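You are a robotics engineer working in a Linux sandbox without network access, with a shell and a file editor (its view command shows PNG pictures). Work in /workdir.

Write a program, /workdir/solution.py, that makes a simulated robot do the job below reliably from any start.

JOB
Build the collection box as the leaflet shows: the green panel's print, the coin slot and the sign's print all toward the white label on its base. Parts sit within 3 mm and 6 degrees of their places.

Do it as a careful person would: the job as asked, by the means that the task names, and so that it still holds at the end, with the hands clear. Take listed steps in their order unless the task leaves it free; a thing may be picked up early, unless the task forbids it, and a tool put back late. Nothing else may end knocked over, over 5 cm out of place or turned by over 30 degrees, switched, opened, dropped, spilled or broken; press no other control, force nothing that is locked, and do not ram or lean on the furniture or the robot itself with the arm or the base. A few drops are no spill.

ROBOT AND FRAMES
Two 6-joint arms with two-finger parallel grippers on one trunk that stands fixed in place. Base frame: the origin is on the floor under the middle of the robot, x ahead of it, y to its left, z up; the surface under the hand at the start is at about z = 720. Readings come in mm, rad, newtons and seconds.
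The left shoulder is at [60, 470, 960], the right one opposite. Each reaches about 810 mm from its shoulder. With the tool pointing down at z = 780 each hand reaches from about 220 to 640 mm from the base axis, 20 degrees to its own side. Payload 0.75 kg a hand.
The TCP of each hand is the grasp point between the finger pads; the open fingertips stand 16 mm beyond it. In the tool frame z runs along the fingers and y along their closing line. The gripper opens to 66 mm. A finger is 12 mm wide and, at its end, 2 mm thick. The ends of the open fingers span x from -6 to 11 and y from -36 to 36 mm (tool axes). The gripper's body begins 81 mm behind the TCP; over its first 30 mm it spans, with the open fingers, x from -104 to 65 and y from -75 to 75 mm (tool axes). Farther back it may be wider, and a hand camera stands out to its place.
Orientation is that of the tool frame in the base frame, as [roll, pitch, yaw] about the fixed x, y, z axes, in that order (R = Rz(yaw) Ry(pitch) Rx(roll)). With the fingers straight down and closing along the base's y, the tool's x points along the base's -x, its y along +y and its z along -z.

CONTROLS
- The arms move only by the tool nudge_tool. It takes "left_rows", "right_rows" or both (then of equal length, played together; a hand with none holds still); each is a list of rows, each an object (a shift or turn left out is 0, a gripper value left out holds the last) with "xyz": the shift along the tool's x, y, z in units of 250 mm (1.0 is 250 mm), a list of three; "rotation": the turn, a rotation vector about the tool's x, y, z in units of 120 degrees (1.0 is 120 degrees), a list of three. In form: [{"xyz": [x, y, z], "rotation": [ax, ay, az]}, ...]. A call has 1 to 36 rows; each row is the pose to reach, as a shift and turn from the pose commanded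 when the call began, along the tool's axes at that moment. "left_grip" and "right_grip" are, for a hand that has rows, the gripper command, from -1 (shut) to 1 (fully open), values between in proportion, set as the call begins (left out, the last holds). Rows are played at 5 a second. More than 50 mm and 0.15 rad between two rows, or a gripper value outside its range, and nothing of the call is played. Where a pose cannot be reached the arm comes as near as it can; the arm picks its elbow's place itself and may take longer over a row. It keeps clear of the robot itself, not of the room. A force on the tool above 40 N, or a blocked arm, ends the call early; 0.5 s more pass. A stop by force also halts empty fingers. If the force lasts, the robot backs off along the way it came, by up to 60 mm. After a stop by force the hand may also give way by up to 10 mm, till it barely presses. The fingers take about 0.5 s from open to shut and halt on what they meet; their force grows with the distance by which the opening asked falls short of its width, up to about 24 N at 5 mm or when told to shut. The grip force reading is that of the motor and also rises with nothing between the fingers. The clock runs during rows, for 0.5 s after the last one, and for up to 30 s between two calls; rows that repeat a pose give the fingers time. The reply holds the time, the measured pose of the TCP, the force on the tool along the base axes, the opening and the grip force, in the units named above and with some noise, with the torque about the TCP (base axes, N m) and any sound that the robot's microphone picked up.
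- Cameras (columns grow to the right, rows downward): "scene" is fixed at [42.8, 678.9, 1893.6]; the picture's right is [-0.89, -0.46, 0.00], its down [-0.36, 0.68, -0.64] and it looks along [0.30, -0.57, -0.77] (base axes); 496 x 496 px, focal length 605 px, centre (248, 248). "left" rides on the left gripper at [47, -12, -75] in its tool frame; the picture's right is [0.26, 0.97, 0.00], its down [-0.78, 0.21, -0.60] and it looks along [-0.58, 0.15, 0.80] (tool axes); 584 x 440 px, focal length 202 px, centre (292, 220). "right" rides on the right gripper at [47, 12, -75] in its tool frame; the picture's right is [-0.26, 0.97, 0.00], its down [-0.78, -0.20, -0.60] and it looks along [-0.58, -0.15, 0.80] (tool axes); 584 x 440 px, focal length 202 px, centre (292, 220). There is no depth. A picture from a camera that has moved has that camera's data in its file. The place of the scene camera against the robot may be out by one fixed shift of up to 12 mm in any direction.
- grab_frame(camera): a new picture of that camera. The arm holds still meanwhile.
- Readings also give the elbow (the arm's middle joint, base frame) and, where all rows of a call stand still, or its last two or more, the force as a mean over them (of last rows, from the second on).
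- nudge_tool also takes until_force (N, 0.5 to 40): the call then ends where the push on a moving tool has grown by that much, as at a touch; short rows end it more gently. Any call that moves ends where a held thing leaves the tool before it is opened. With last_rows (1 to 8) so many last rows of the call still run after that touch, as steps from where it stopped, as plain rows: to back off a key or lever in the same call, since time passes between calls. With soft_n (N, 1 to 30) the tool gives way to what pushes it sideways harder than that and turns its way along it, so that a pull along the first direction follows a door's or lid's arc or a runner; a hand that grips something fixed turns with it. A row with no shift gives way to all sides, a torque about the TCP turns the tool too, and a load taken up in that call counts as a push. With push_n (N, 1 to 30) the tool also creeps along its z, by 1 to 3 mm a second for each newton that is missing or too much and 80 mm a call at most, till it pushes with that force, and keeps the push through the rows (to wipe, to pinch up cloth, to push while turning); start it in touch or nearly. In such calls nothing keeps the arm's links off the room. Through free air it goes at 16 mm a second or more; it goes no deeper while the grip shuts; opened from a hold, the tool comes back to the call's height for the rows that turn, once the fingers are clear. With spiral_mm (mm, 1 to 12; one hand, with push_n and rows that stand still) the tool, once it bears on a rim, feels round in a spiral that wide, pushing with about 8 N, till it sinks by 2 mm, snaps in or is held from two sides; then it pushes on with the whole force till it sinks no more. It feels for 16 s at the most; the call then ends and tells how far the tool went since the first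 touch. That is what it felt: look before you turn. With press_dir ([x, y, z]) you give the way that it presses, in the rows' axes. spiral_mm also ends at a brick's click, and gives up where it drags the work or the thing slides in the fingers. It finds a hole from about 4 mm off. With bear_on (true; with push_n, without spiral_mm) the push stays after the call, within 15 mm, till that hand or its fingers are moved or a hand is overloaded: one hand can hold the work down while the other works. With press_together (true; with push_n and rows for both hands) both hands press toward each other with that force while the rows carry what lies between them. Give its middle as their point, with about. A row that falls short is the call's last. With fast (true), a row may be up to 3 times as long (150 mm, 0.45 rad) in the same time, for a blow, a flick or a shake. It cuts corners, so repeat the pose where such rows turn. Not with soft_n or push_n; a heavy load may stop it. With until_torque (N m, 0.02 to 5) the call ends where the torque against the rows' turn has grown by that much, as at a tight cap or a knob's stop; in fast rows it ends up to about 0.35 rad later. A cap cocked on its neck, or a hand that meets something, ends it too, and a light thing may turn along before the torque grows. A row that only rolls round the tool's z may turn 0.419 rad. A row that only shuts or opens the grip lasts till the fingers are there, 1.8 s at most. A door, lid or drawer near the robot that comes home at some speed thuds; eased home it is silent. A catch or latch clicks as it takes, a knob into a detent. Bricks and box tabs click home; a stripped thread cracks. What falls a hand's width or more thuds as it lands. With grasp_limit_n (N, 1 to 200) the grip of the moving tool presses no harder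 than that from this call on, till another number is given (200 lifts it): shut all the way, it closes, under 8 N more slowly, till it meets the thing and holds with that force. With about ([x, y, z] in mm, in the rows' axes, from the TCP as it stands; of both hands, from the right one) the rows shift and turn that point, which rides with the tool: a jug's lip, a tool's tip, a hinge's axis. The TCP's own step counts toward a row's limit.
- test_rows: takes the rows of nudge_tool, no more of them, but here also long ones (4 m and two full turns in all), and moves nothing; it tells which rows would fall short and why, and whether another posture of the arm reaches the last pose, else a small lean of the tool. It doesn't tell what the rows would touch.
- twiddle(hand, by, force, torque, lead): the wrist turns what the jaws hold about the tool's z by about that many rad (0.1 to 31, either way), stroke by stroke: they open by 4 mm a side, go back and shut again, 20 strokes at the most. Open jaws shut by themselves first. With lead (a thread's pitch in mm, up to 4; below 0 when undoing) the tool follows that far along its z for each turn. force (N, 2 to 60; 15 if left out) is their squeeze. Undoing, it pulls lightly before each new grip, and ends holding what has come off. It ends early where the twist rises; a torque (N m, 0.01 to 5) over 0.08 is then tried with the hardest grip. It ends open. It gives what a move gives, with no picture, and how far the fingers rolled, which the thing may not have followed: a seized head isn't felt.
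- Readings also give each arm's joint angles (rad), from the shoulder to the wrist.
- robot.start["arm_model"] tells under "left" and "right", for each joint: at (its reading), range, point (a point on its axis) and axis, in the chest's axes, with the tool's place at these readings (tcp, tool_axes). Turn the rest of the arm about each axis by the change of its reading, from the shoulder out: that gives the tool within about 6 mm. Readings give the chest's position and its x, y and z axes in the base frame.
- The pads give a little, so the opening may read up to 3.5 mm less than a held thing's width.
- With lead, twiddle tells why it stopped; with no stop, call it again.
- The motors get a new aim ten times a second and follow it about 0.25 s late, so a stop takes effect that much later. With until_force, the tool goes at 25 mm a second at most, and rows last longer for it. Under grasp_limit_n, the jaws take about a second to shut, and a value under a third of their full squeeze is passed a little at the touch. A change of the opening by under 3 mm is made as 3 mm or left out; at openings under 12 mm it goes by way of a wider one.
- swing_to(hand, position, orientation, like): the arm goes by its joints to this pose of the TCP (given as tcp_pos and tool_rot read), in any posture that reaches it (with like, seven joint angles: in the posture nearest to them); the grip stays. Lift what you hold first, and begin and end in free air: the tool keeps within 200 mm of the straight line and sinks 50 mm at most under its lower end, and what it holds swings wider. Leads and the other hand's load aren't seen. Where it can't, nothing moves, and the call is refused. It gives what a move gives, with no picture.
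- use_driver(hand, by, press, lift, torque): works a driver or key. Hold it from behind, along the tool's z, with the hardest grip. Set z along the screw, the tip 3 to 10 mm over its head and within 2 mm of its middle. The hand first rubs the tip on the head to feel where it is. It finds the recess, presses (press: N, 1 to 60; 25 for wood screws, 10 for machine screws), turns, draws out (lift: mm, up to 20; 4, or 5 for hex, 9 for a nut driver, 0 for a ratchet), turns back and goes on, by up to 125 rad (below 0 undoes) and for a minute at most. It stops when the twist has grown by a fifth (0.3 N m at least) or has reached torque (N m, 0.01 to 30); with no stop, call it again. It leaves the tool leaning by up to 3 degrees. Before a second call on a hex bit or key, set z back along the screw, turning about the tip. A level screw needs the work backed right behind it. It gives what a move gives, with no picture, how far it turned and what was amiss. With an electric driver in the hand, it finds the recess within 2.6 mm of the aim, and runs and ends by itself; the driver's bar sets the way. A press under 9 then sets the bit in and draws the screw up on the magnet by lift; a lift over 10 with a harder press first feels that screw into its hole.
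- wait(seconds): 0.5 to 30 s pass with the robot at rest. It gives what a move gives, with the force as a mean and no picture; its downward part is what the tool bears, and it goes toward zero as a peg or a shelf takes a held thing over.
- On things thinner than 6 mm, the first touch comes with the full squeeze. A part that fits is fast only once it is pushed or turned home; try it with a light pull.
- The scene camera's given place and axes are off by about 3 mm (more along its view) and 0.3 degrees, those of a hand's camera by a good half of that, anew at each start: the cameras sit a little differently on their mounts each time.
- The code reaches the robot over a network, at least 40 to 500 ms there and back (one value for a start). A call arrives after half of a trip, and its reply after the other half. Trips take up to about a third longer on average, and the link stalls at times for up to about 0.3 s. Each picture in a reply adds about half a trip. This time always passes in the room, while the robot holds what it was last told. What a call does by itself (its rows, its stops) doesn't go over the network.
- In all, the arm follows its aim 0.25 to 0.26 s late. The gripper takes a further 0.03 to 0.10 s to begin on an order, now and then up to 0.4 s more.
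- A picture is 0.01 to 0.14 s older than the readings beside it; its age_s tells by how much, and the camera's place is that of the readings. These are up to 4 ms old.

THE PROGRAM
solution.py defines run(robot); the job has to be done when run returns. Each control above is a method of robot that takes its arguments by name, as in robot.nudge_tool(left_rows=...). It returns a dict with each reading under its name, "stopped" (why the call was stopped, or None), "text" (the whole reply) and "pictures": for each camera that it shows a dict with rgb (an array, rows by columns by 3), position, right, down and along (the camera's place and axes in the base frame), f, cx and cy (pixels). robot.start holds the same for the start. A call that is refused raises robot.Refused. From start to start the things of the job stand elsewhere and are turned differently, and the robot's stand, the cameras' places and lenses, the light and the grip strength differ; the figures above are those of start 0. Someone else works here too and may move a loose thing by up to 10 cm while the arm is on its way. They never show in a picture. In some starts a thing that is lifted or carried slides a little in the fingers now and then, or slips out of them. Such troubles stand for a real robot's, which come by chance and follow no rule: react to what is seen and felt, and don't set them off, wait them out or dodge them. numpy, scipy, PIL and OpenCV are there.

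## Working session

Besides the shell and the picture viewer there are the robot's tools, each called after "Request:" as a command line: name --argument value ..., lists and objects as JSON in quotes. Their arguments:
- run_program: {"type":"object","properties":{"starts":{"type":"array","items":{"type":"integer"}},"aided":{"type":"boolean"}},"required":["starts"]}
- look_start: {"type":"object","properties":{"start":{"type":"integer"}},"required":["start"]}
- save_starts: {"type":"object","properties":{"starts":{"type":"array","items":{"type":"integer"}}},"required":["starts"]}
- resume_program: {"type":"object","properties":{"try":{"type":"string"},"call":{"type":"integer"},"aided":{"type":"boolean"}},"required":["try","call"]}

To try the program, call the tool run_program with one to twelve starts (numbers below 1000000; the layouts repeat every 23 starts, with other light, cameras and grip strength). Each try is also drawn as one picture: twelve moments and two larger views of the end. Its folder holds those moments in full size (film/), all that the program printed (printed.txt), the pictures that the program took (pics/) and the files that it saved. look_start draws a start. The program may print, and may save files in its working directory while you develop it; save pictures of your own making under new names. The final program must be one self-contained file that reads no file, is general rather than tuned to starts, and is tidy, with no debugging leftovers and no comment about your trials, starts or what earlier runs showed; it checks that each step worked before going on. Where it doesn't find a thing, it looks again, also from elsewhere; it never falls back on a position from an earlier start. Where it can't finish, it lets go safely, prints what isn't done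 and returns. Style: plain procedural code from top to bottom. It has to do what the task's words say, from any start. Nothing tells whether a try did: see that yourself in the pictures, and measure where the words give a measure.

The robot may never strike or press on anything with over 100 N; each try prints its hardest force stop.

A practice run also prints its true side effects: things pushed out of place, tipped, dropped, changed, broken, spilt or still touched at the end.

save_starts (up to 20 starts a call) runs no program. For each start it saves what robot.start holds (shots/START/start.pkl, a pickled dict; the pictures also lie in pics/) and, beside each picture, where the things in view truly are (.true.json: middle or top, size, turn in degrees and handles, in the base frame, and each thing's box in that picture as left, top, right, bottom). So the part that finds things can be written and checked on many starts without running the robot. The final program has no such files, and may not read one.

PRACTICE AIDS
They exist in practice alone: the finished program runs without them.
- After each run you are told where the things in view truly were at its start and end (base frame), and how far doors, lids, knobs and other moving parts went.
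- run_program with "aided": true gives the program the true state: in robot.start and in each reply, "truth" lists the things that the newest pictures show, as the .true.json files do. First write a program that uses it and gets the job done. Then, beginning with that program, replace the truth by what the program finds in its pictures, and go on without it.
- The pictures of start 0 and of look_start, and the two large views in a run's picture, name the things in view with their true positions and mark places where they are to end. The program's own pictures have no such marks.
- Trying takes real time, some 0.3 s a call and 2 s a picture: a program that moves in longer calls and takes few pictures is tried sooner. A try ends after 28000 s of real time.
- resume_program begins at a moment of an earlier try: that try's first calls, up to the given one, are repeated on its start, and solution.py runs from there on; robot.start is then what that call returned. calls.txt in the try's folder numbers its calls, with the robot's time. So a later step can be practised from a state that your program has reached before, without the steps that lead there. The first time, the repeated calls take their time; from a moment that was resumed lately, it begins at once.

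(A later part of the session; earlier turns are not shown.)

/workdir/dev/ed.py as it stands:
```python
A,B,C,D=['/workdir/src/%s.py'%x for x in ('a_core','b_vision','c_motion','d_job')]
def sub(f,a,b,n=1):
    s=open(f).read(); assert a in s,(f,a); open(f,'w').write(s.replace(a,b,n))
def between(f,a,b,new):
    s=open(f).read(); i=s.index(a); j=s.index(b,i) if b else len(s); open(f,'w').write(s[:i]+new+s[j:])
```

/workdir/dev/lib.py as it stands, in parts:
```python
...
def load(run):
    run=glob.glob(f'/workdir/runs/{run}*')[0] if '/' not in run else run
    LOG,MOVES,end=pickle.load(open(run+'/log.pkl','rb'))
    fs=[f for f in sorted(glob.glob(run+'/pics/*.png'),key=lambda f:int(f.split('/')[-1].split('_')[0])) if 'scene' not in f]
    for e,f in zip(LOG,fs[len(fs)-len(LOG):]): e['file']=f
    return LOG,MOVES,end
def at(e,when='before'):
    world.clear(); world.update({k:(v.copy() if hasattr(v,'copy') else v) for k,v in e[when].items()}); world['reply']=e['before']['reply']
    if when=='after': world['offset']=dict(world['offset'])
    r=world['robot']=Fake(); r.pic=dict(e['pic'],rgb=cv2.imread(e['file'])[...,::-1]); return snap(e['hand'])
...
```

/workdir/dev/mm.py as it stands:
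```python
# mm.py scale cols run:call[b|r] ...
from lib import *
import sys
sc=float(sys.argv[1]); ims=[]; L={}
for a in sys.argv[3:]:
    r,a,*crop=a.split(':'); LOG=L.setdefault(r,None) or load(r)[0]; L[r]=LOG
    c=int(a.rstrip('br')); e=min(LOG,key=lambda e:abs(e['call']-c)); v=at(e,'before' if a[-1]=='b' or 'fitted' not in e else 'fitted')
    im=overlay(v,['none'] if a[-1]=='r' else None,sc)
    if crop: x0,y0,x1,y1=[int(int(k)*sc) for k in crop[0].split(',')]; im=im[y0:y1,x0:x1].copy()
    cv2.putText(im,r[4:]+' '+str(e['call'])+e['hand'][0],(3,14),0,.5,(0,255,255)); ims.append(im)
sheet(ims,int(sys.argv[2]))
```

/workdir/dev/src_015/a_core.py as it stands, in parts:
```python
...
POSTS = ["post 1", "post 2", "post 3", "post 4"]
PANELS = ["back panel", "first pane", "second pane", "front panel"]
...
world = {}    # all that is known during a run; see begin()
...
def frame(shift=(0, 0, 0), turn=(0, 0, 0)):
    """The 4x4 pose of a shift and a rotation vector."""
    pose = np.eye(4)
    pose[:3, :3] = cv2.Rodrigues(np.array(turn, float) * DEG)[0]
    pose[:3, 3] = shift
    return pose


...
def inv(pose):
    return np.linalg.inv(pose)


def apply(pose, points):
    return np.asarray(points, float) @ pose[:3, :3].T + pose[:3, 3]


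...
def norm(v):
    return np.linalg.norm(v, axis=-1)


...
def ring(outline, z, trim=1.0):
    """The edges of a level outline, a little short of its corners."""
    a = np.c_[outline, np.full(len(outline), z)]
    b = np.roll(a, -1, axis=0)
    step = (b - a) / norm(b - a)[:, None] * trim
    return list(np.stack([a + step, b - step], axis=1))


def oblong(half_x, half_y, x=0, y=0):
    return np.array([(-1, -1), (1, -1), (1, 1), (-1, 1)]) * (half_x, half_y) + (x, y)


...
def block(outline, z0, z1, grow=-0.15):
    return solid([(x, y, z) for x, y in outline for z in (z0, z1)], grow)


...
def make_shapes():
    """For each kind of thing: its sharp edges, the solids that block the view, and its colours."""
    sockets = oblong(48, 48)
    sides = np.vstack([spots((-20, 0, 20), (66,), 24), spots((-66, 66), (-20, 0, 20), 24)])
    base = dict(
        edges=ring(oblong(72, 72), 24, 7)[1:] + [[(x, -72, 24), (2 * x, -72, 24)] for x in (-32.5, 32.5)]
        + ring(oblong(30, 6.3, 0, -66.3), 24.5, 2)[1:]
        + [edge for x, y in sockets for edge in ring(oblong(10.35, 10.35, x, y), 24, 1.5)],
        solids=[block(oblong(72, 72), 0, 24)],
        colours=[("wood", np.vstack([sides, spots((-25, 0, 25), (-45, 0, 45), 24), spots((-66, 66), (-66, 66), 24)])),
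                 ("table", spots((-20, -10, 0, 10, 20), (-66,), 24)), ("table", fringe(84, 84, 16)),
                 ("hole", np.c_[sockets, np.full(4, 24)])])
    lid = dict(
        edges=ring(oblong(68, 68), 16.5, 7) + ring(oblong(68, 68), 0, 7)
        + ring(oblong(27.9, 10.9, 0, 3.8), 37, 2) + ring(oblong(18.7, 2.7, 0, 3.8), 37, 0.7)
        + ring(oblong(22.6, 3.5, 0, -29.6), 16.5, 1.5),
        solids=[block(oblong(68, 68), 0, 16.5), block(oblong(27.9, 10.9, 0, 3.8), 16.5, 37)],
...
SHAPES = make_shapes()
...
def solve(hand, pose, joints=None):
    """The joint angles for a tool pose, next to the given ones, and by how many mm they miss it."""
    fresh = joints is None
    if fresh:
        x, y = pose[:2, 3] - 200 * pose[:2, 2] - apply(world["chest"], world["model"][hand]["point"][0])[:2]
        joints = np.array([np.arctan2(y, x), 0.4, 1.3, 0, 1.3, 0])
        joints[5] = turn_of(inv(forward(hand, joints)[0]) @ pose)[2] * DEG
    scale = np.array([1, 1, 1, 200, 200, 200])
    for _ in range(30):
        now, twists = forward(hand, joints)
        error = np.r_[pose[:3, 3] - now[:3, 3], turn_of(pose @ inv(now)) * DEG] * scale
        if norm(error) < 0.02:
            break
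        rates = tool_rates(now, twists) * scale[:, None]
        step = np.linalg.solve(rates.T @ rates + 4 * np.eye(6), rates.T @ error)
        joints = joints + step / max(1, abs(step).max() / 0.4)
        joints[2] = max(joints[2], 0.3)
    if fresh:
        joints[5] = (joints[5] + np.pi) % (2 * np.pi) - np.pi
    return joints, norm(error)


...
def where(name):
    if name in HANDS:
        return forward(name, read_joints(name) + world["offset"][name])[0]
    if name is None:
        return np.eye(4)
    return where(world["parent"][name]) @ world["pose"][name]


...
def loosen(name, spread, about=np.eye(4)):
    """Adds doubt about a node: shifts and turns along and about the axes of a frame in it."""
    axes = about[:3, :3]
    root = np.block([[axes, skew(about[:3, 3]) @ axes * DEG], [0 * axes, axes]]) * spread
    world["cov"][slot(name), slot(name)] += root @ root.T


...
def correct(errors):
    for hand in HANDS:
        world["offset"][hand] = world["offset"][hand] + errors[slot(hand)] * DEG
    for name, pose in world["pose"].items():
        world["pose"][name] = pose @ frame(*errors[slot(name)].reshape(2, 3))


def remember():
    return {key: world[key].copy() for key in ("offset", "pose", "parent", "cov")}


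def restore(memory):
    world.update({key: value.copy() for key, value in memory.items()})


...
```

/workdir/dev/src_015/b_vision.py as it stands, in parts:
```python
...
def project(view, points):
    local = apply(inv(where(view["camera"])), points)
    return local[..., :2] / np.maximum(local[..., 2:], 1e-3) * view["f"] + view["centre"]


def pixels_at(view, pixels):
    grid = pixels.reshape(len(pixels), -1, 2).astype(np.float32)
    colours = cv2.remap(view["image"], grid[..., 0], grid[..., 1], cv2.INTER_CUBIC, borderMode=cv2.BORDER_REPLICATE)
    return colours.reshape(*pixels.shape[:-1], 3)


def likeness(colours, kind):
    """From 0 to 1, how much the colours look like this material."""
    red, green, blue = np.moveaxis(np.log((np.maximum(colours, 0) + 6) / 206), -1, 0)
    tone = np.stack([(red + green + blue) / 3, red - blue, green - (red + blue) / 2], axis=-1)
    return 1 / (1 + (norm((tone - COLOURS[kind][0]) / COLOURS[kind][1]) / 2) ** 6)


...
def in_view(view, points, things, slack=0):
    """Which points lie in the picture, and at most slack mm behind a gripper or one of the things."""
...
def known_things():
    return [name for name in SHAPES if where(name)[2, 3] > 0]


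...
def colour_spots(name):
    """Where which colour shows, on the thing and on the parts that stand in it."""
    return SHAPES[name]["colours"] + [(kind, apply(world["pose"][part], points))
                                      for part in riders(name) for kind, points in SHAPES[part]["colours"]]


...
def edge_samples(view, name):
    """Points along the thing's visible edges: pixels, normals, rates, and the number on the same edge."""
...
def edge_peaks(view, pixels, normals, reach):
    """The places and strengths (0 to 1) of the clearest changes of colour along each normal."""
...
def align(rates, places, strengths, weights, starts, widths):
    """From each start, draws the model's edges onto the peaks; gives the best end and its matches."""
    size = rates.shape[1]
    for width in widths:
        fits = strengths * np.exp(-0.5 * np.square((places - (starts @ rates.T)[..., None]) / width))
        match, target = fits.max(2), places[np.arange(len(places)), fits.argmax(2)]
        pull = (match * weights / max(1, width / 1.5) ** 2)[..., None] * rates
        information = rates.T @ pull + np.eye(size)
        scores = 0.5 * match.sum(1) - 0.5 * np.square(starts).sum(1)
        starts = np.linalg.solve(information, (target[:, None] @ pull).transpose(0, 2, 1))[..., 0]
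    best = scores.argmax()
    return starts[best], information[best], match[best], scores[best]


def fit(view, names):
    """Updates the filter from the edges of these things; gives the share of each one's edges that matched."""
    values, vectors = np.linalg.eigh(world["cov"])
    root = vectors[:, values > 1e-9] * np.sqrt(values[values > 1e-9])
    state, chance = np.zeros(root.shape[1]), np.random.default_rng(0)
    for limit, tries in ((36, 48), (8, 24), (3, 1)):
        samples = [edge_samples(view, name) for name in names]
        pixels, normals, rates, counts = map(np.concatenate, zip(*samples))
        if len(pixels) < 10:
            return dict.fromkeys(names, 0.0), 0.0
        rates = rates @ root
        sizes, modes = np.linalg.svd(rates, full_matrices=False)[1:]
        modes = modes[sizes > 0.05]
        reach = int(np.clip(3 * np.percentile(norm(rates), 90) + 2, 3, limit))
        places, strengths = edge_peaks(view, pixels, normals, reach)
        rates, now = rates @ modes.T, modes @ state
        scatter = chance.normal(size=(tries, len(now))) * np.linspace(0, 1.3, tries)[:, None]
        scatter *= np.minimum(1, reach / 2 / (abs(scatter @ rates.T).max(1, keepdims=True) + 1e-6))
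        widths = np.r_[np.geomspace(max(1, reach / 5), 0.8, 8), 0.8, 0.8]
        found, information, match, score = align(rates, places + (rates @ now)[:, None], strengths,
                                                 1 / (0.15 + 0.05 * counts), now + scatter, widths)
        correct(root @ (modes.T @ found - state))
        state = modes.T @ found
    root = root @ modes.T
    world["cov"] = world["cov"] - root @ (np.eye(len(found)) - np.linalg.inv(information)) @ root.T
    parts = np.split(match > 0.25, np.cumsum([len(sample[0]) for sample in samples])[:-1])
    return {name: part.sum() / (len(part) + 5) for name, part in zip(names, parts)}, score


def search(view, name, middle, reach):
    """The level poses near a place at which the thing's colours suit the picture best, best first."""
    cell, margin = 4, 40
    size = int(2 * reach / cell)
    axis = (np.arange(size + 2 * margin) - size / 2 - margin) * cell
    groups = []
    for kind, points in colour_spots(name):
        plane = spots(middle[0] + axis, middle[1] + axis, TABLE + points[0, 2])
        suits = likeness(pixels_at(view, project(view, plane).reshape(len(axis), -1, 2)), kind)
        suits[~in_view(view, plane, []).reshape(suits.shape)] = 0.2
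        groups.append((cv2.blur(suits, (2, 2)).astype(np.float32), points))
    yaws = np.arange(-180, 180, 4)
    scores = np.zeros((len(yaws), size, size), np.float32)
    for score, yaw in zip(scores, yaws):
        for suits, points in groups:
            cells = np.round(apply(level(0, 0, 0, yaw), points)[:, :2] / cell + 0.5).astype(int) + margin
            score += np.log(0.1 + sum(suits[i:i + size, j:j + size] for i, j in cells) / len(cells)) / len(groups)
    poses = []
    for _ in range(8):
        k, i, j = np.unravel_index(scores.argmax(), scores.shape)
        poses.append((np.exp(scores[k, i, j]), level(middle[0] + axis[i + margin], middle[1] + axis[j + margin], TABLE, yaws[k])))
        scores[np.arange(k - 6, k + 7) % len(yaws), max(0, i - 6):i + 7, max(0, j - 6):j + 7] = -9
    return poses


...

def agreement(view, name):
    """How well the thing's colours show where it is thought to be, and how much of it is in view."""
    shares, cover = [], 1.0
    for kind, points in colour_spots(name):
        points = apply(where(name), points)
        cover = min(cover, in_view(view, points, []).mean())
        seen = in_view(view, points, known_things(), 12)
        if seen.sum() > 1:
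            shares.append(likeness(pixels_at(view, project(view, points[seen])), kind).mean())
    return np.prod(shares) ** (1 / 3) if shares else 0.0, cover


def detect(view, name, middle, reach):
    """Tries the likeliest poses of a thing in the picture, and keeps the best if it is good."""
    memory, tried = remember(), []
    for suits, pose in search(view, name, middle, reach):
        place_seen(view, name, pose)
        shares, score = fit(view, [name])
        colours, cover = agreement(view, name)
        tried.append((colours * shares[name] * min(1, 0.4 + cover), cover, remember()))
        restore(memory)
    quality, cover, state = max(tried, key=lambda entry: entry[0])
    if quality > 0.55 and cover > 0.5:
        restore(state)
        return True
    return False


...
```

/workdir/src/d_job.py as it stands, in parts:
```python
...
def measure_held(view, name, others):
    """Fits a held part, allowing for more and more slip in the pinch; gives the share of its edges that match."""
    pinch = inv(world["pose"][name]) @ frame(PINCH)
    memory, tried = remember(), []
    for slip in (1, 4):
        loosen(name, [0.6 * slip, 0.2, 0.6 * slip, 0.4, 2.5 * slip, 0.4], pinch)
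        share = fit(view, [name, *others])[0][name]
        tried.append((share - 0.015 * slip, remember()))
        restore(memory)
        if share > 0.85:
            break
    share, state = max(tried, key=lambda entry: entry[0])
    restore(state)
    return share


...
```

View /workdir/dev/m.png

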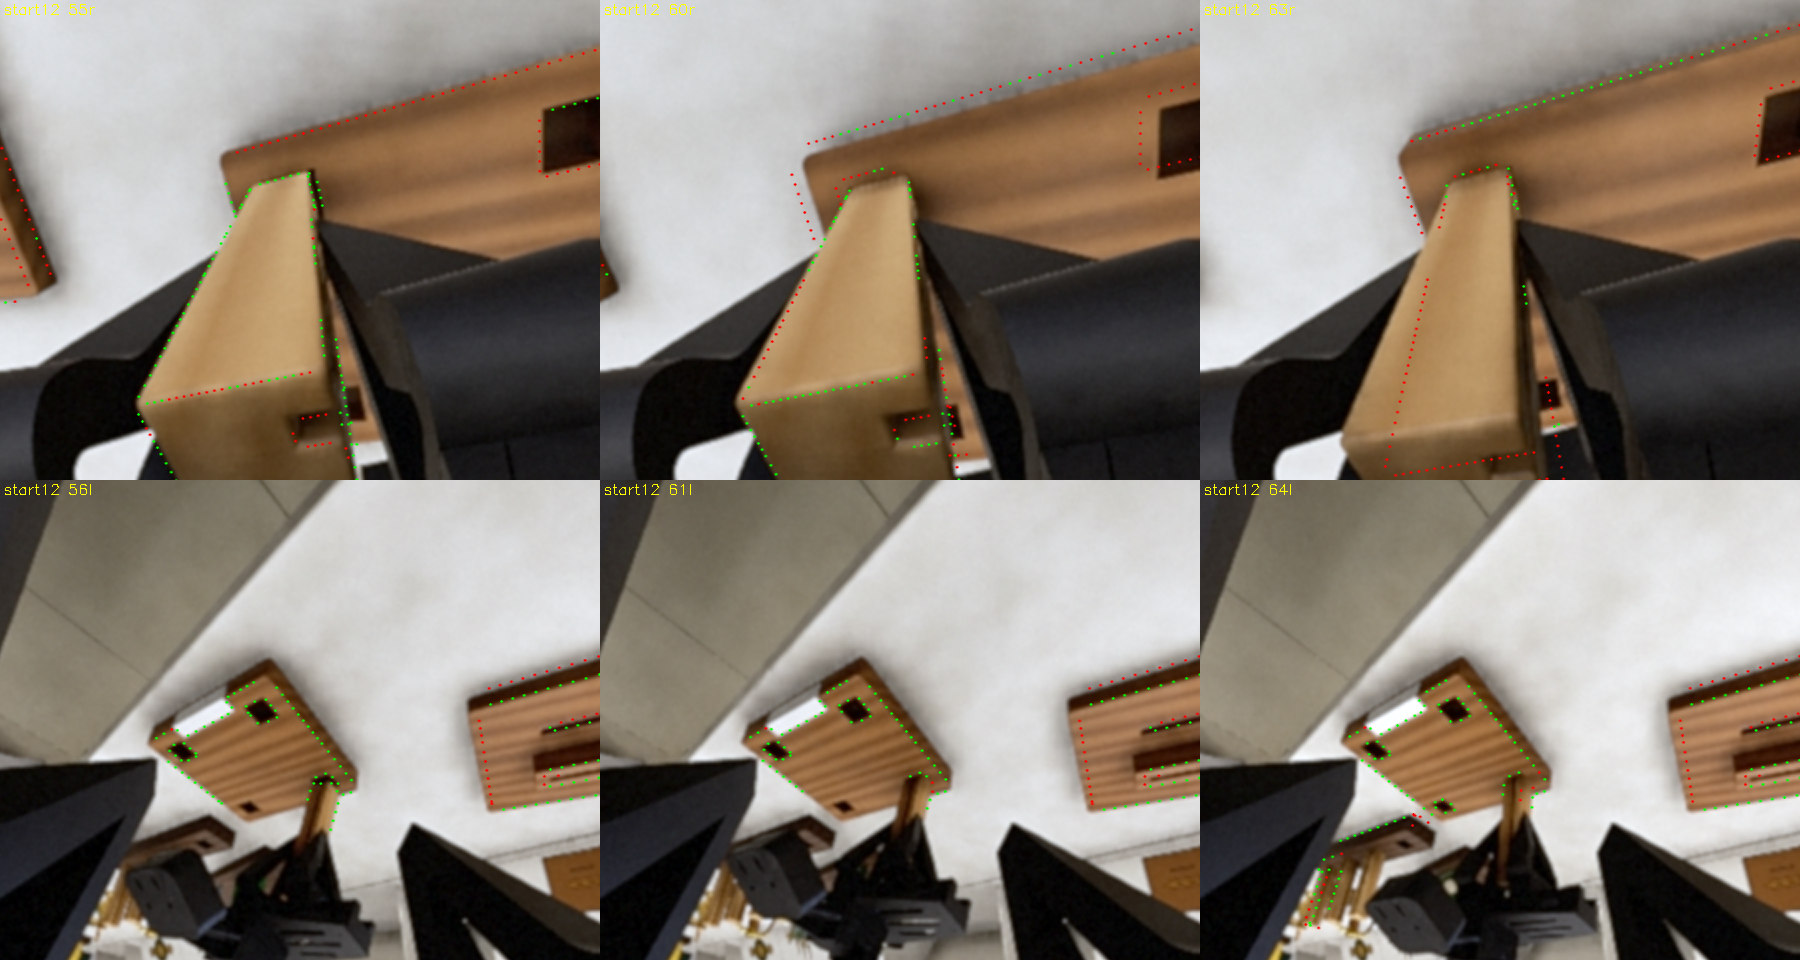

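```bash
cd /workdir && cp -r src dev/src_ctx3 && cd dev && python3 - <<'E'
from ed import *
between(B,'def fit(view, names):','def search(','''def fit(views, names):
    """Updates the filter from the edges of these things; gives the share of each one's edges that matched."""
    values, vectors = np.linalg.eigh(world["cov"])
    root = vectors[:, values > 1e-9] * np.sqrt(values[values > 1e-9])
    state, chance = np.zeros(root.shape[1]), np.random.default_rng(0)
    for limit, tries in ((36, 48), (8, 24), (3, 1)):
        samples = [edge_samples(view, name) + (view, name) for view in views for name in names]
        samples = [sample for sample in samples if len(sample[0])]
        if sum(len(sample[0]) for sample in samples) < 10:
            return dict.fromkeys([*names, "all"], 0.0)
        rates, counts = (np.concatenate([sample[k] for sample in samples]) for k in (2, 3))
        rates = rates @ root
        sizes, modes = np.linalg.svd(rates, full_matrices=False)[1:]
        modes = modes[sizes > 0.05]
        reach = int(np.clip(3 * np.percentile(norm(rates), 90) + 2, 3, limit))
        places, strengths = map(np.concatenate, zip(*[edge_peaks(sample[4], *sample[:2], reach) for sample in samples]))
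        rates, now = rates @ modes.T, modes @ state
        scatter = chance.normal(size=(tries, len(now))) * np.linspace(0, 1.3, tries)[:, None]
        scatter *= np.minimum(1, reach / 2 / (abs(scatter @ rates.T).max(1, keepdims=True) + 1e-6))
        widths = np.r_[np.geomspace(max(1, reach / 5), 0.8, 8), 0.8, 0.8]
        found, information, match = align(rates, places + (rates @ now)[:, None], strengths,
                                          1 / (0.15 + 0.05 * counts), now + scatter, widths)
        correct(root @ (modes.T @ found - state))
        state = modes.T @ found
    root = root @ modes.T
    world["cov"] = world["cov"] - root @ (np.eye(len(found)) - np.linalg.inv(information)) @ root.T
    owners = np.concatenate([[sample[5]] * len(sample[0]) for sample in samples])
    parts = {"all": match > 0.25, **{name: match[owners == name] > 0.25 for name in names}}
    return {name: part.sum() / (len(part) + 5) for name, part in parts.items()}


''')
sub(B,'return starts[best], information[best], match[best], scores[best]','return starts[best], information[best], match[best]')
sub(B,'shares, score = fit(view, [name])','shares = fit([view], [name])')
sub(B,'share = fit(view, [name, *others])[0][name]','share = fit([view], [name, *others])[name]')
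sub(A,'''        step = np.linalg.solve(rates.T @ rates + 4 * np.eye(6), rates.T @ error)
        joints''','''        step = np.linalg.solve(rates.T @ rates + 4 * np.eye(6), rates.T @ error)
        if joints[2] <= 0.3 and step[2] < 0:    # at full stretch
            rates[:, 2] = 0
            step = np.linalg.solve(rates.T @ rates + 4 * np.eye(6), rates.T @ error)
        joints''')
E
cat > t12.py <<'E'
# right vs displaced shares of the base (+standing parts) in the observer's pictures
from lib import *
import sys
rng=np.random.default_rng(1)
for run in sys.argv[1:]:
    LOG=load(run)[0]; res={}
    es=[e for e in LOG if e['fits'] and 'base' in e['fits'][0] and e['call']>25]
    for e in es[::3]:
        v=at(e); st=[p for p in POSTS+['lid'] if world['parent'][p]=='base']
        pn=[p for p in PANELS if world['parent'][p]=='base']
        if any(norm(where(h)[:2,3]-where('base')[:2,3])<130 for h in [e['hand']]): continue
        loosen('base',[4,4,0,0,0,2]); mem=remember()
        r=fit([v],['base']+st); restore(mem); w=[]
        for k in range(3):
            a=rng.uniform(0,6.28); d=rng.uniform(25,100)
            world['pose']['base']=frame((d*np.cos(a),d*np.sin(a),0))@world['pose']['base']
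            w.append(fit([v],['base']+st)); restore(mem)
        res.setdefault((len(st),len(pn)),[]).append((r['base'],r['all'],max(x['base'] for x in w),max(x['all'] for x in w)))
    print(run,' | '.join('%d,%d: %.2f %.2f / %.2f %.2f'%(*k,*np.min(x,0)[:2],*np.max(x,0)[2:]) for k,x in res.items()))
E
(python3 t12.py 016_start4 016_start12 016_start16 & python3 t12.py 016_start11 016_start9; wait)
```

```text
016_start4 0,0: 0.92 0.92 / 0.59 0.59 | 1,0: 0.89 0.92 / 0.52 0.52 | 2,0: 0.80 0.85 / 0.48 0.54 | 3,0: 0.86 0.91 / 0.64 0.63 | 4,0: 0.85 0.84 / 0.54 0.76 | 4,1: 0.84 0.91 / 0.53 0.61 | 4,2: 0.82 0.90 / 0.43 0.52 | 4,3: 0.82 0.89 / 0.44 0.59 | 4,4: 0.73 0.77 / 0.48 0.58
016_start12 0,0: 0.90 0.90 / 0.37 0.37
016_start16 0,0: 0.91 0.91 / 0.47 0.47 | 1,0: 0.94 0.91 / 0.53 0.37 | 2,0: 0.92 0.90 / 0.63 0.76
016_start11 0,0: 0.92 0.92 / 0.41 0.41 | 1,0: 0.84 0.84 / 0.32 0.32 | 2,0: 0.80 0.82 / 0.57 0.56 | 3,0: 0.84 0.86 / 0.45 0.52 | 4,0: 0.79 0.84 / 0.60 0.61 | 4,1: 0.75 0.81 / 0.45 0.49 | 4,2: 0.73 0.84 / 0.41 0.41 | 4,3: 0.73 0.81 / 0.47 0.51
016_start9 0,0: 0.89 0.89 / 0.42 0.42 | 1,0: 0.87 0.83 / 0.45 0.47 | 2,0: 0.83 0.85 / 0.37 0.42 | 3,0: 0.81 0.83 / 0.54 0.51 | 4,0: 0.83 0.88 / 0.75 0.69 | 4,1: 0.76 0.84 / 0.58 0.61 | 4,2: 0.74 0.82 / 0.49 0.60 | 4,3: 0.75 0.80 / 0.61 0.59 | 4,4: 0.85 0.89 / 0.72 0.54 | 5,4: 0.87 0.93 / 0.28 0.35
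```

```bash
cd /workdir/dev && cat > t13.py <<'E'
from lib import *
import sys
rng=np.random.default_rng(1)
def groups(v,name):
    out=[]
    for kind,points in colour_spots(name):
        points=apply(where(name),points); seen=in_view(v,points,known_things(),3)
        out.append('%s %.1f'%(kind[0],likeness(pixels_at(v,project(v,points[seen])),kind).mean()) if seen.sum()>1 else kind[0]+'  - ')
    return ' '.join(out)
for run in sys.argv[1:]:
    LOG=load(run)[0]
    es=[e for e in LOG if e['fits'] and 'base' in e['fits'][0] and e['call']>25]
    for e in es[::9]:
        v=at(e); st=[p for p in POSTS+['lid'] if world['parent'][p]=='base']
        loosen('base',[4,4,0,0,0,2]); mem=remember()
        r=fit([v],['base']+st); print(run[4:],e['call'],e['hand'][0],'%.2f'%r['all'],groups(v,'base'))
E
python3 t13.py 016_start4 016_start11; python3 mm.py 2 3 016_start4:534b:130,0,450,260 016_start11:435b:130,0,450,260 016_start9:500:130,0,450,260
```

```text
start4 28 r 0.93 w 1.0 t 0.9 t 1.0 h 1.0
start4 89 l 0.94 w 1.0 t 1.0 t 0.7 h 1.0 p 1.0
start4 138 l 0.94 w 0.8 t 1.0 t 0.8 h 1.0 p 1.0
start4 186 l 0.85 w 0.7 t 1.0 t 0.7 h  -  p  -  p  - 
start4 233 l 0.92 w 0.7 t 1.0 t 0.7 h  -  p 1.0 p  -  p 1.0
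start4 276 l 0.84 w 0.9 t 1.0 t 0.7 h  -  p 0.9 p 1.0 p 1.0 p 1.0
start4 313 l 0.92 w 0.8 t 1.0 t 0.8 h  -  p 1.0 p 1.0 p 1.0 p 1.0
start4 358 l 0.92 w 0.7 t 1.0 t 0.7 h  -  p 1.0 p  -  p 1.0 p 1.0
start4 391 r 0.88 w 0.8 t  -  t 0.9 h  -  p 1.0 p  -  p 1.0 p  - 
start4 436 r 0.82 w 0.8 t 0.9 t 1.0 h  -  p  -  p 1.0 p  -  p 1.0
start4 485 l 0.89 w 0.7 t 1.0 t 0.7 h  -  p 1.0 p 1.0 p 1.0 p  - 
start4 514 r 0.72 w 0.4 t 1.0 t 0.8 h  -  p  -  p  -  p 0.9 p 1.0 g  -  g  - 
start4 584 r 0.77 w 0.7 t 1.0 t 0.9 h  -  p  -  p 0.7 p 0.7 p 0.0 g 0.8 g 0.7
start11 28 r 0.95 w 1.0 t 0.5 t 1.0 h 1.0
start11 70 l 0.88 w 0.9 t 1.0 t 0.8 h 1.0 p 1.0
start11 125 l 0.83 w 0.9 t 1.0 t 0.8 h  -  p 1.0 p 1.0
start11 161 l 0.82 w 0.9 t 1.0 t 0.9 h  -  p 1.0 p 1.0
start11 201 l 0.88 w 0.7 t 1.0 t 0.8 h  -  p 1.0 p 1.0 p 1.0
start11 248 l 0.84 w 0.8 t 1.0 t 0.7 h  -  p 1.0 p 1.0 p 1.0 p 1.0
start11 279 l 0.87 w 0.8 t 1.0 t 0.8 h  -  p 1.0 p 1.0 p 1.0 p 1.0
start11 323 l 0.81 w 0.6 t 1.0 t 0.8 h  -  p 1.0 p 1.0 p 1.0 p 1.0
start11 367 l 0.87 w 0.6 t 1.0 t 0.7 h  -  p 1.0 p 1.0 p 1.0 p  - 
start11 409 l 0.86 w 0.5 t 1.0 t 0.7 h  -  p 1.0 p 1.0 p  -  p  - 
start11 445 l 0.81 w 0.6 t 1.0 t 0.8 h  -  p 1.0 p 1.0 p  -  p 1.0
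```

View /workdir/dev/m.png

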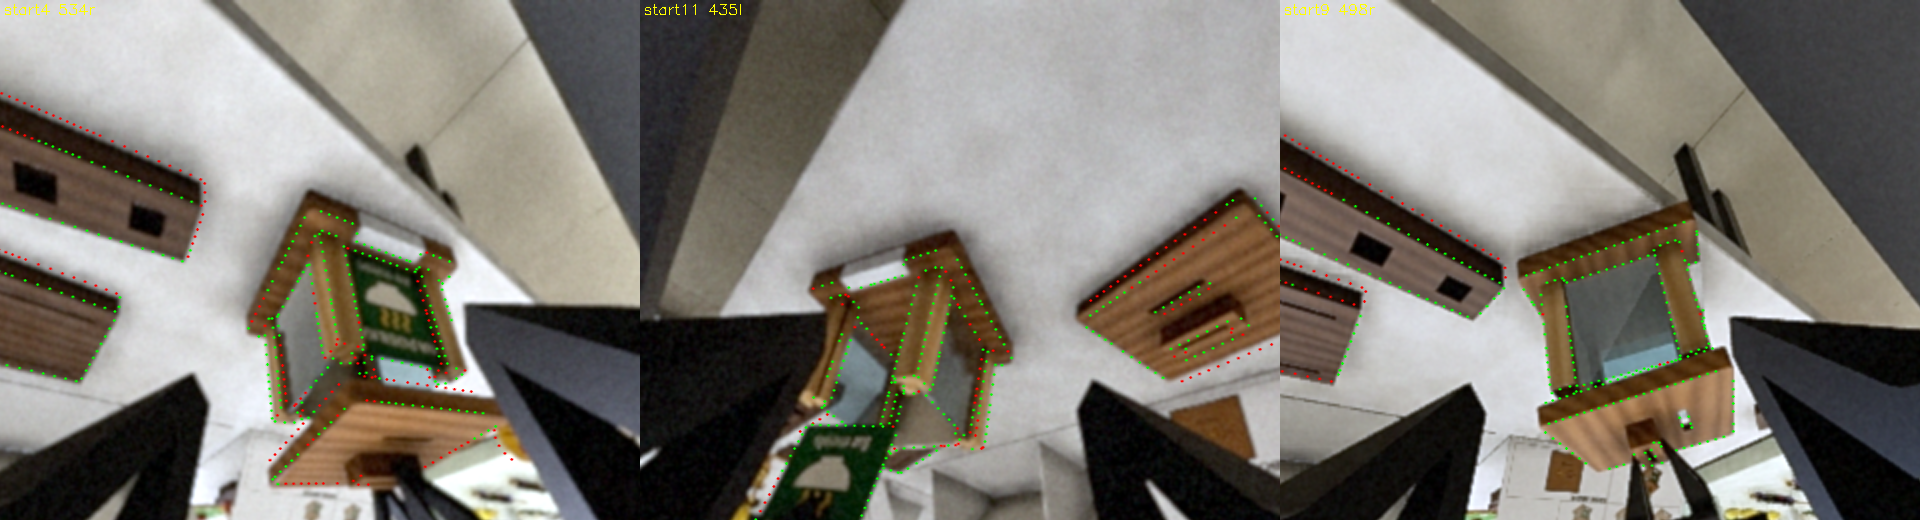

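```bash
cd /workdir/dev && python3 - <<'E'
from ed import *
sub(A,'''+ ring(oblong(30, 6.3, 0, -66.3), 24.5, 2)[1:]''','''+ ring(oblong(72, 72), 0.3, 7)[1:] + ring(oblong(30, 6.3, 0, -66.3), 24.5, 2)[1:]''')
E
cat > t14.py <<'E'
from lib import *
import sys
rng=np.random.default_rng(1)
def agr(v,name):
    out=[]
    for kind,points in colour_spots(name):
        points=apply(where(name),points); seen=in_view(v,points,known_things(),6)
        if seen.sum()>1: out.append(likeness(pixels_at(v,project(v,points[seen])),kind).mean())
    return np.exp(np.mean(np.log(np.array(out)+.05))) if out else 0
R=[];W=[];res=[]
for run in sys.argv[1:]:
    LOG=load(run)[0]
    es=[e for e in LOG if e['fits'] and 'base' in e['fits'][0] and e['call']>25]
    for e in es[::3]:
        v=at(e); st=[p for p in POSTS+['lid'] if world['parent'][p]=='base']
        if norm(where(e['hand'])[:2,3]-where('base')[:2,3])<130: continue
        loosen('base',[4,4,0,0,0,2]); mem=remember()
        r=fit([v],['base']+st); R.append((r['base'],r['all'],agr(v,'base'),len(st))); 
        keep=SHAPES['base']['edges']; SHAPES['base']['edges']=keep[keep[:,0,2]<1]
        px,nr,_,_=edge_samples(v,'base'); SHAPES['base']['edges']=keep
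        if len(px):
            pl,s=edge_peaks(v,px,nr,3); out=np.sign(((px-project(v,where('base')[:3,3]+(0,0,12)))*nr).sum(1)); res.append(np.median(pl[:,0]*out))
        restore(mem)
        for k in range(3):
            a=rng.uniform(0,6.28); d=rng.uniform(25,100); p=where('base')[:3,3]
            world['pose']['base']=frame((d*np.cos(a),d*np.sin(a),0))@world['pose']['base']
            r=fit([v],['base']+st)
            if norm(where('base')[:3,3]-p)>12: W.append((r['base'],r['all'],agr(v,'base'),len(st)))
            restore(mem)
R=np.array(R);W=np.array(W)
print('bottom residual',np.percentile(res,[10,50,90]))
for nm,f in (('base',lambda X:X[:,0]),('all',lambda X:X[:,1]),('col',lambda X:X[:,2]),('all*col',lambda X:X[:,1]*X[:,2]),('base*col',lambda X:X[:,0]*X[:,2])):
    print(nm,np.percentile(f(R),[0,2,10,50]),np.percentile(f(W),[50,90,98,100]))
E
(python3 t14.py 016_start4 016_start12 016_start16 & python3 t14.py 016_start11 016_start9; wait)
```

```text
bottom residual [-1.6  -1.38 -0.81]
base [0.63 0.64 0.67 0.77] [0.28 0.46 0.52 0.55]
all [0.72 0.72 0.76 0.84] [0.36 0.54 0.63 0.72]
col [0.49 0.51 0.69 0.94] [0.23 0.45 0.52 0.6 ]
all*col [0.37 0.37 0.54 0.78] [0.08 0.21 0.29 0.35]
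base*col [0.35 0.36 0.52 0.71] [0.06 0.16 0.25 0.33]
bottom residual [-1.52 -0.99 -0.52]
base [0.62 0.62 0.7  0.82] [0.3  0.46 0.54 0.68]
all [0.74 0.76 0.81 0.86] [0.35 0.51 0.59 0.66]
col [0.48 0.7  0.78 0.94] [0.24 0.4  0.54 0.61]
all*col [0.39 0.55 0.67 0.81] [0.08 0.16 0.24 0.28]
base*col [0.31 0.44 0.61 0.78] [0.07 0.15 0.22 0.28]
```

```bash
cd /workdir/dev && cat > t15.py <<'E'
from lib import *
import sys
keep=SHAPES['base']['edges']; top=keep[keep[:,0,2]>1]; bot=keep[keep[:,0,2]<1]
rows=[]
for run in sys.argv[1:]:
    LOG=load(run)[0]
    es=[e for e in LOG if e['fits'] and 'base' in e['fits'][0] and e['call']<200]
    for e in es[::2]:
        v=at(e); SHAPES['base']['edges']=top; loosen('base',[1,1,0,0,0,1])
        if fit([v],['base'])['base']<.85: continue
        B=where('base'); cam=where(v['camera'])[:3,3]
        for ed in bot:
            SHAPES['base']['edges']=ed[None]; px,nr,_,_=edge_samples(v,'base')
            if len(px)<8: continue
            pl,s=edge_peaks(v,px,nr,3); m=ed.mean(0); o=np.r_[m[:2]/72,0]
            n=nr[len(nr)//2]; p0=project(v,apply(B,m)); dz=(project(v,apply(B,m+(0,0,1)))-p0)@n; do=(project(v,apply(B,m+o))-p0)@n
            if np.median(s[:,0])>.6: rows.append((np.median(pl[:,0]),dz,do,np.degrees(np.arctan2((apply(inv(B),cam)-m)@o,cam[2]-720)),norm(cam-apply(B,m))))
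R=np.array(rows); print(len(R)); sg=np.sign(R[:,2]); R[:,:3]*=sg[:,None]
for a in range(0,60,8):
    k=(R[:,3]>=a)&(R[:,3]<a+8)
    if k.any(): print(a,k.sum(),np.median(R[k],0))
print(np.linalg.lstsq(np.c_[R[:,1:3],np.ones(len(R))],R[:,0],rcond=None)[0],np.linalg.lstsq(R[:,1:3],R[:,0],rcond=None)[0])
E
python3 t15.py 015 016_start4 016_start9 016_start16 016_start22 016_start12; python3 mm.py 5 2 015:28r:200,40,380,200 015:30r:200,40,380,200
```

```text
70
0 7 [ -0.37  -0.09   1.02   2.64 251.83]
8 13 [ -0.7   -0.11   0.55  11.55 389.2 ]
24 3 [ -1.64  -0.31   0.53  30.18 373.94]
32 15 [ -1.55  -0.42   0.52  38.61 361.26]
40 32 [ -1.76  -0.45   0.53  40.66 358.25]
[ 3.2  -0.28 -0.15] [ 3.42 -0.39]
```

View /workdir/dev/m.png

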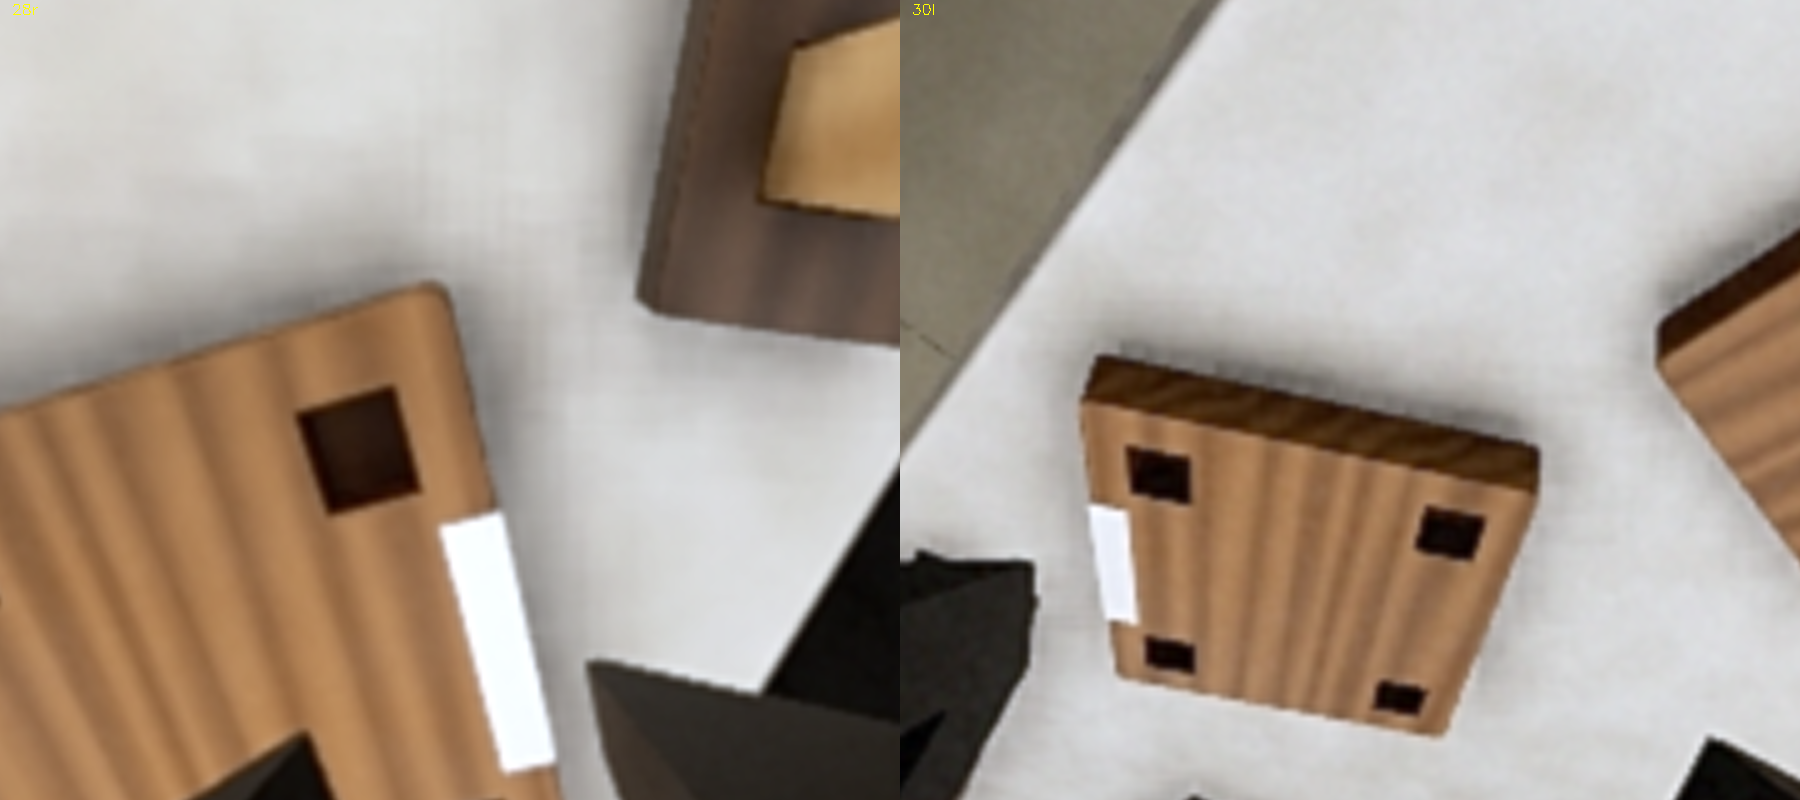

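```bash
cd /workdir/dev && python3 - <<'E'
from ed import *
sub(A,'ring(oblong(72, 72), 0.3, 7)[1:] + ring','ring(oblong(72, 72), 4, 7) + ring')
sub(A,'solids=[block(oblong(72, 72), 0, 24)]','solids=[block(oblong(72, 72), 4, 24)]')
between(B,'def agreement(','def detect(','''def agreement(view, name):
    """How well the thing's colours show where it is thought to be, and how much of it is in view."""
    shares, cover = [], 1.0
    for kind, points in colour_spots(name):
        points = apply(where(name), points)
        cover = min(cover, in_view(view, points, []).mean())
        seen = in_view(view, points, known_things(), 6)
        if seen.sum() > 1:
            shares.append(0.05 + 0.95 * likeness(pixels_at(view, project(view, points[seen])), kind).mean())
    return np.prod(shares) ** (1 / len(shares)) if shares else 0.0, cover


''')
E
cat > t14.py <<'E'
from lib import *
import sys
rng=np.random.default_rng(1)
R={};W={}
for run in sys.argv[1:]:
    LOG=load(run)[0]
    for name in ('base','post block','panel block','lid','sign block'):
      es=[e for e in LOG if e['fits'] and name in e['fits'][0][:1] and e['call']>6]
      for e in es[::4 if name=='base' else 1]:
        v=at(e); st=[p for p in POSTS+['lid'] if world['parent'][p]=='base' and name=='base']
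        if where(name)[2,3]<0 or world['parent'][name]: continue
        loosen(name,[4,4,0,0,0,2]); mem=remember()
        r=fit([v],[name]+st); R.setdefault(name,[]).append((r['all'],agreement(v,name)[0]))
        if np.prod(R[name][-1])<.55: print(run,e['call'],name,np.array(R[name][-1]))
        restore(mem)
        for k in range(2):
            a=rng.uniform(0,6.28); d=rng.uniform(25,100); p=where(name)[:3,3]
            world['pose'][name]=frame((d*np.cos(a),d*np.sin(a),0))@world['pose'][name]
            r=fit([v],[name]+st)
            if norm(where(name)[:3,3]-p)>12: W.setdefault(name,[]).append((r['all'],agreement(v,name)[0]))
            restore(mem)
for name in R:
  r=np.array(R[name]);w=np.array(W[name])
  for nm,f in (('all',lambda X:X[:,0]),('col',lambda X:X[:,1]),('all*col',lambda X:X[:,1]*X[:,0])):
    print(name,len(r),nm,np.percentile(f(r),[0,2,10,50]),np.percentile(f(w),[50,90,98,100]))
E
(python3 t14.py 016_start4 016_start12 016_start16 >a.txt & python3 t14.py 016_start11 016_start9 >b.txt; wait; cat a.txt b.txt)
```

```text
016_start4 534 base [0.82 0.58]
016_start4 574 base [0.8  0.59]
016_start4 614 base [0.85 0.48]
016_start4 631 base [0.82 0.47]
016_start4 59 post block [0.94 0.48]
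016_start4 104 post block [0.95 0.54]
016_start4 166 post block [0.93 0.44]
016_start4 207 post block [0.94 0.4 ]
016_start12 42 post block [0.92 0.56]
base 46 all [0.74 0.8  0.85 0.93] [0.38 0.61 0.67 0.71]
base 46 col [0.47 0.48 0.77 0.9 ] [0.24 0.41 0.58 0.58]
base 46 all*col [0.38 0.4  0.65 0.84] [0.08 0.19 0.35 0.38]
post block 36 all [0.81 0.83 0.87 0.93] [0.39 0.62 0.81 0.83]
post block 36 col [0.4  0.42 0.55 0.97] [0.21 0.43 0.64 0.82]
post block 36 all*col [0.37 0.4  0.51 0.89] [0.08 0.25 0.48 0.57]
panel block 13 all [0.88 0.89 0.9  0.94] [0.3  0.66 0.74 0.75]
panel block 13 col [0.78 0.78 0.8  0.95] [0.26 0.59 0.71 0.73]
panel block 13 all*col [0.69 0.7  0.75 0.89] [0.07 0.34 0.41 0.43]
lid 3 all [0.95 0.95 0.95 0.95] [0.27 0.35 0.38 0.38]
lid 3 col [0.97 0.97 0.97 0.97] [0.37 0.43 0.44 0.44]
lid 3 all*col [0.92 0.92 0.92 0.93] [0.1  0.15 0.16 0.16]
016_start11 41 post block [0.93 0.4 ]
016_start11 81 post block [0.93 0.38]
016_start11 189 post block [0.94 0.51]
016_start9 459 base [0.91 0.28]
016_start9 474 base [0.96 0.56]
016_start9 41 post block [0.92 0.55]
016_start9 86 post block [0.93 0.57]
base 52 all [0.82 0.82 0.85 0.89] [0.33 0.54 0.62 0.71]
base 52 col [0.28 0.56 0.8  0.9 ] [0.24 0.4  0.58 0.59]
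base 52 all*col [0.25 0.54 0.7  0.79] [0.08 0.15 0.28 0.32]
post block 32 all [0.9  0.9  0.92 0.93] [0.4  0.65 0.78 0.87]
post block 32 col [0.38 0.39 0.55 0.96] [0.24 0.46 0.66 0.72]
post block 32 all*col [0.35 0.37 0.51 0.89] [0.09 0.28 0.4  0.51]
panel block 26 all [0.84 0.87 0.91 0.94] [0.36 0.66 0.78 0.85]
panel block 26 col [0.68 0.71 0.8  0.95] [0.3  0.63 0.78 0.87]
panel block 26 all*col [0.62 0.65 0.72 0.89] [0.1  0.34 0.53 0.74]
lid 3 all [0.97 0.97 0.97 0.97] [0.23 0.47 0.62 0.66]
lid 3 col [0.98 0.98 0.98 0.98] [0.29 0.56 0.71 0.75]
lid 3 all*col [0.95 0.95 0.95 0.95] [0.06 0.3  0.46 0.5 ]
sign block 4 all [0.69 0.69 0.7  0.74] [0.19 0.4  0.58 0.63]
sign block 4 col [0.86 0.86 0.87 0.88] [0.18 0.47 0.48 0.48]
sign block 4 all*col [0.61 0.61 0.62 0.65] [0.03 0.08 0.1  0.1 ]
```

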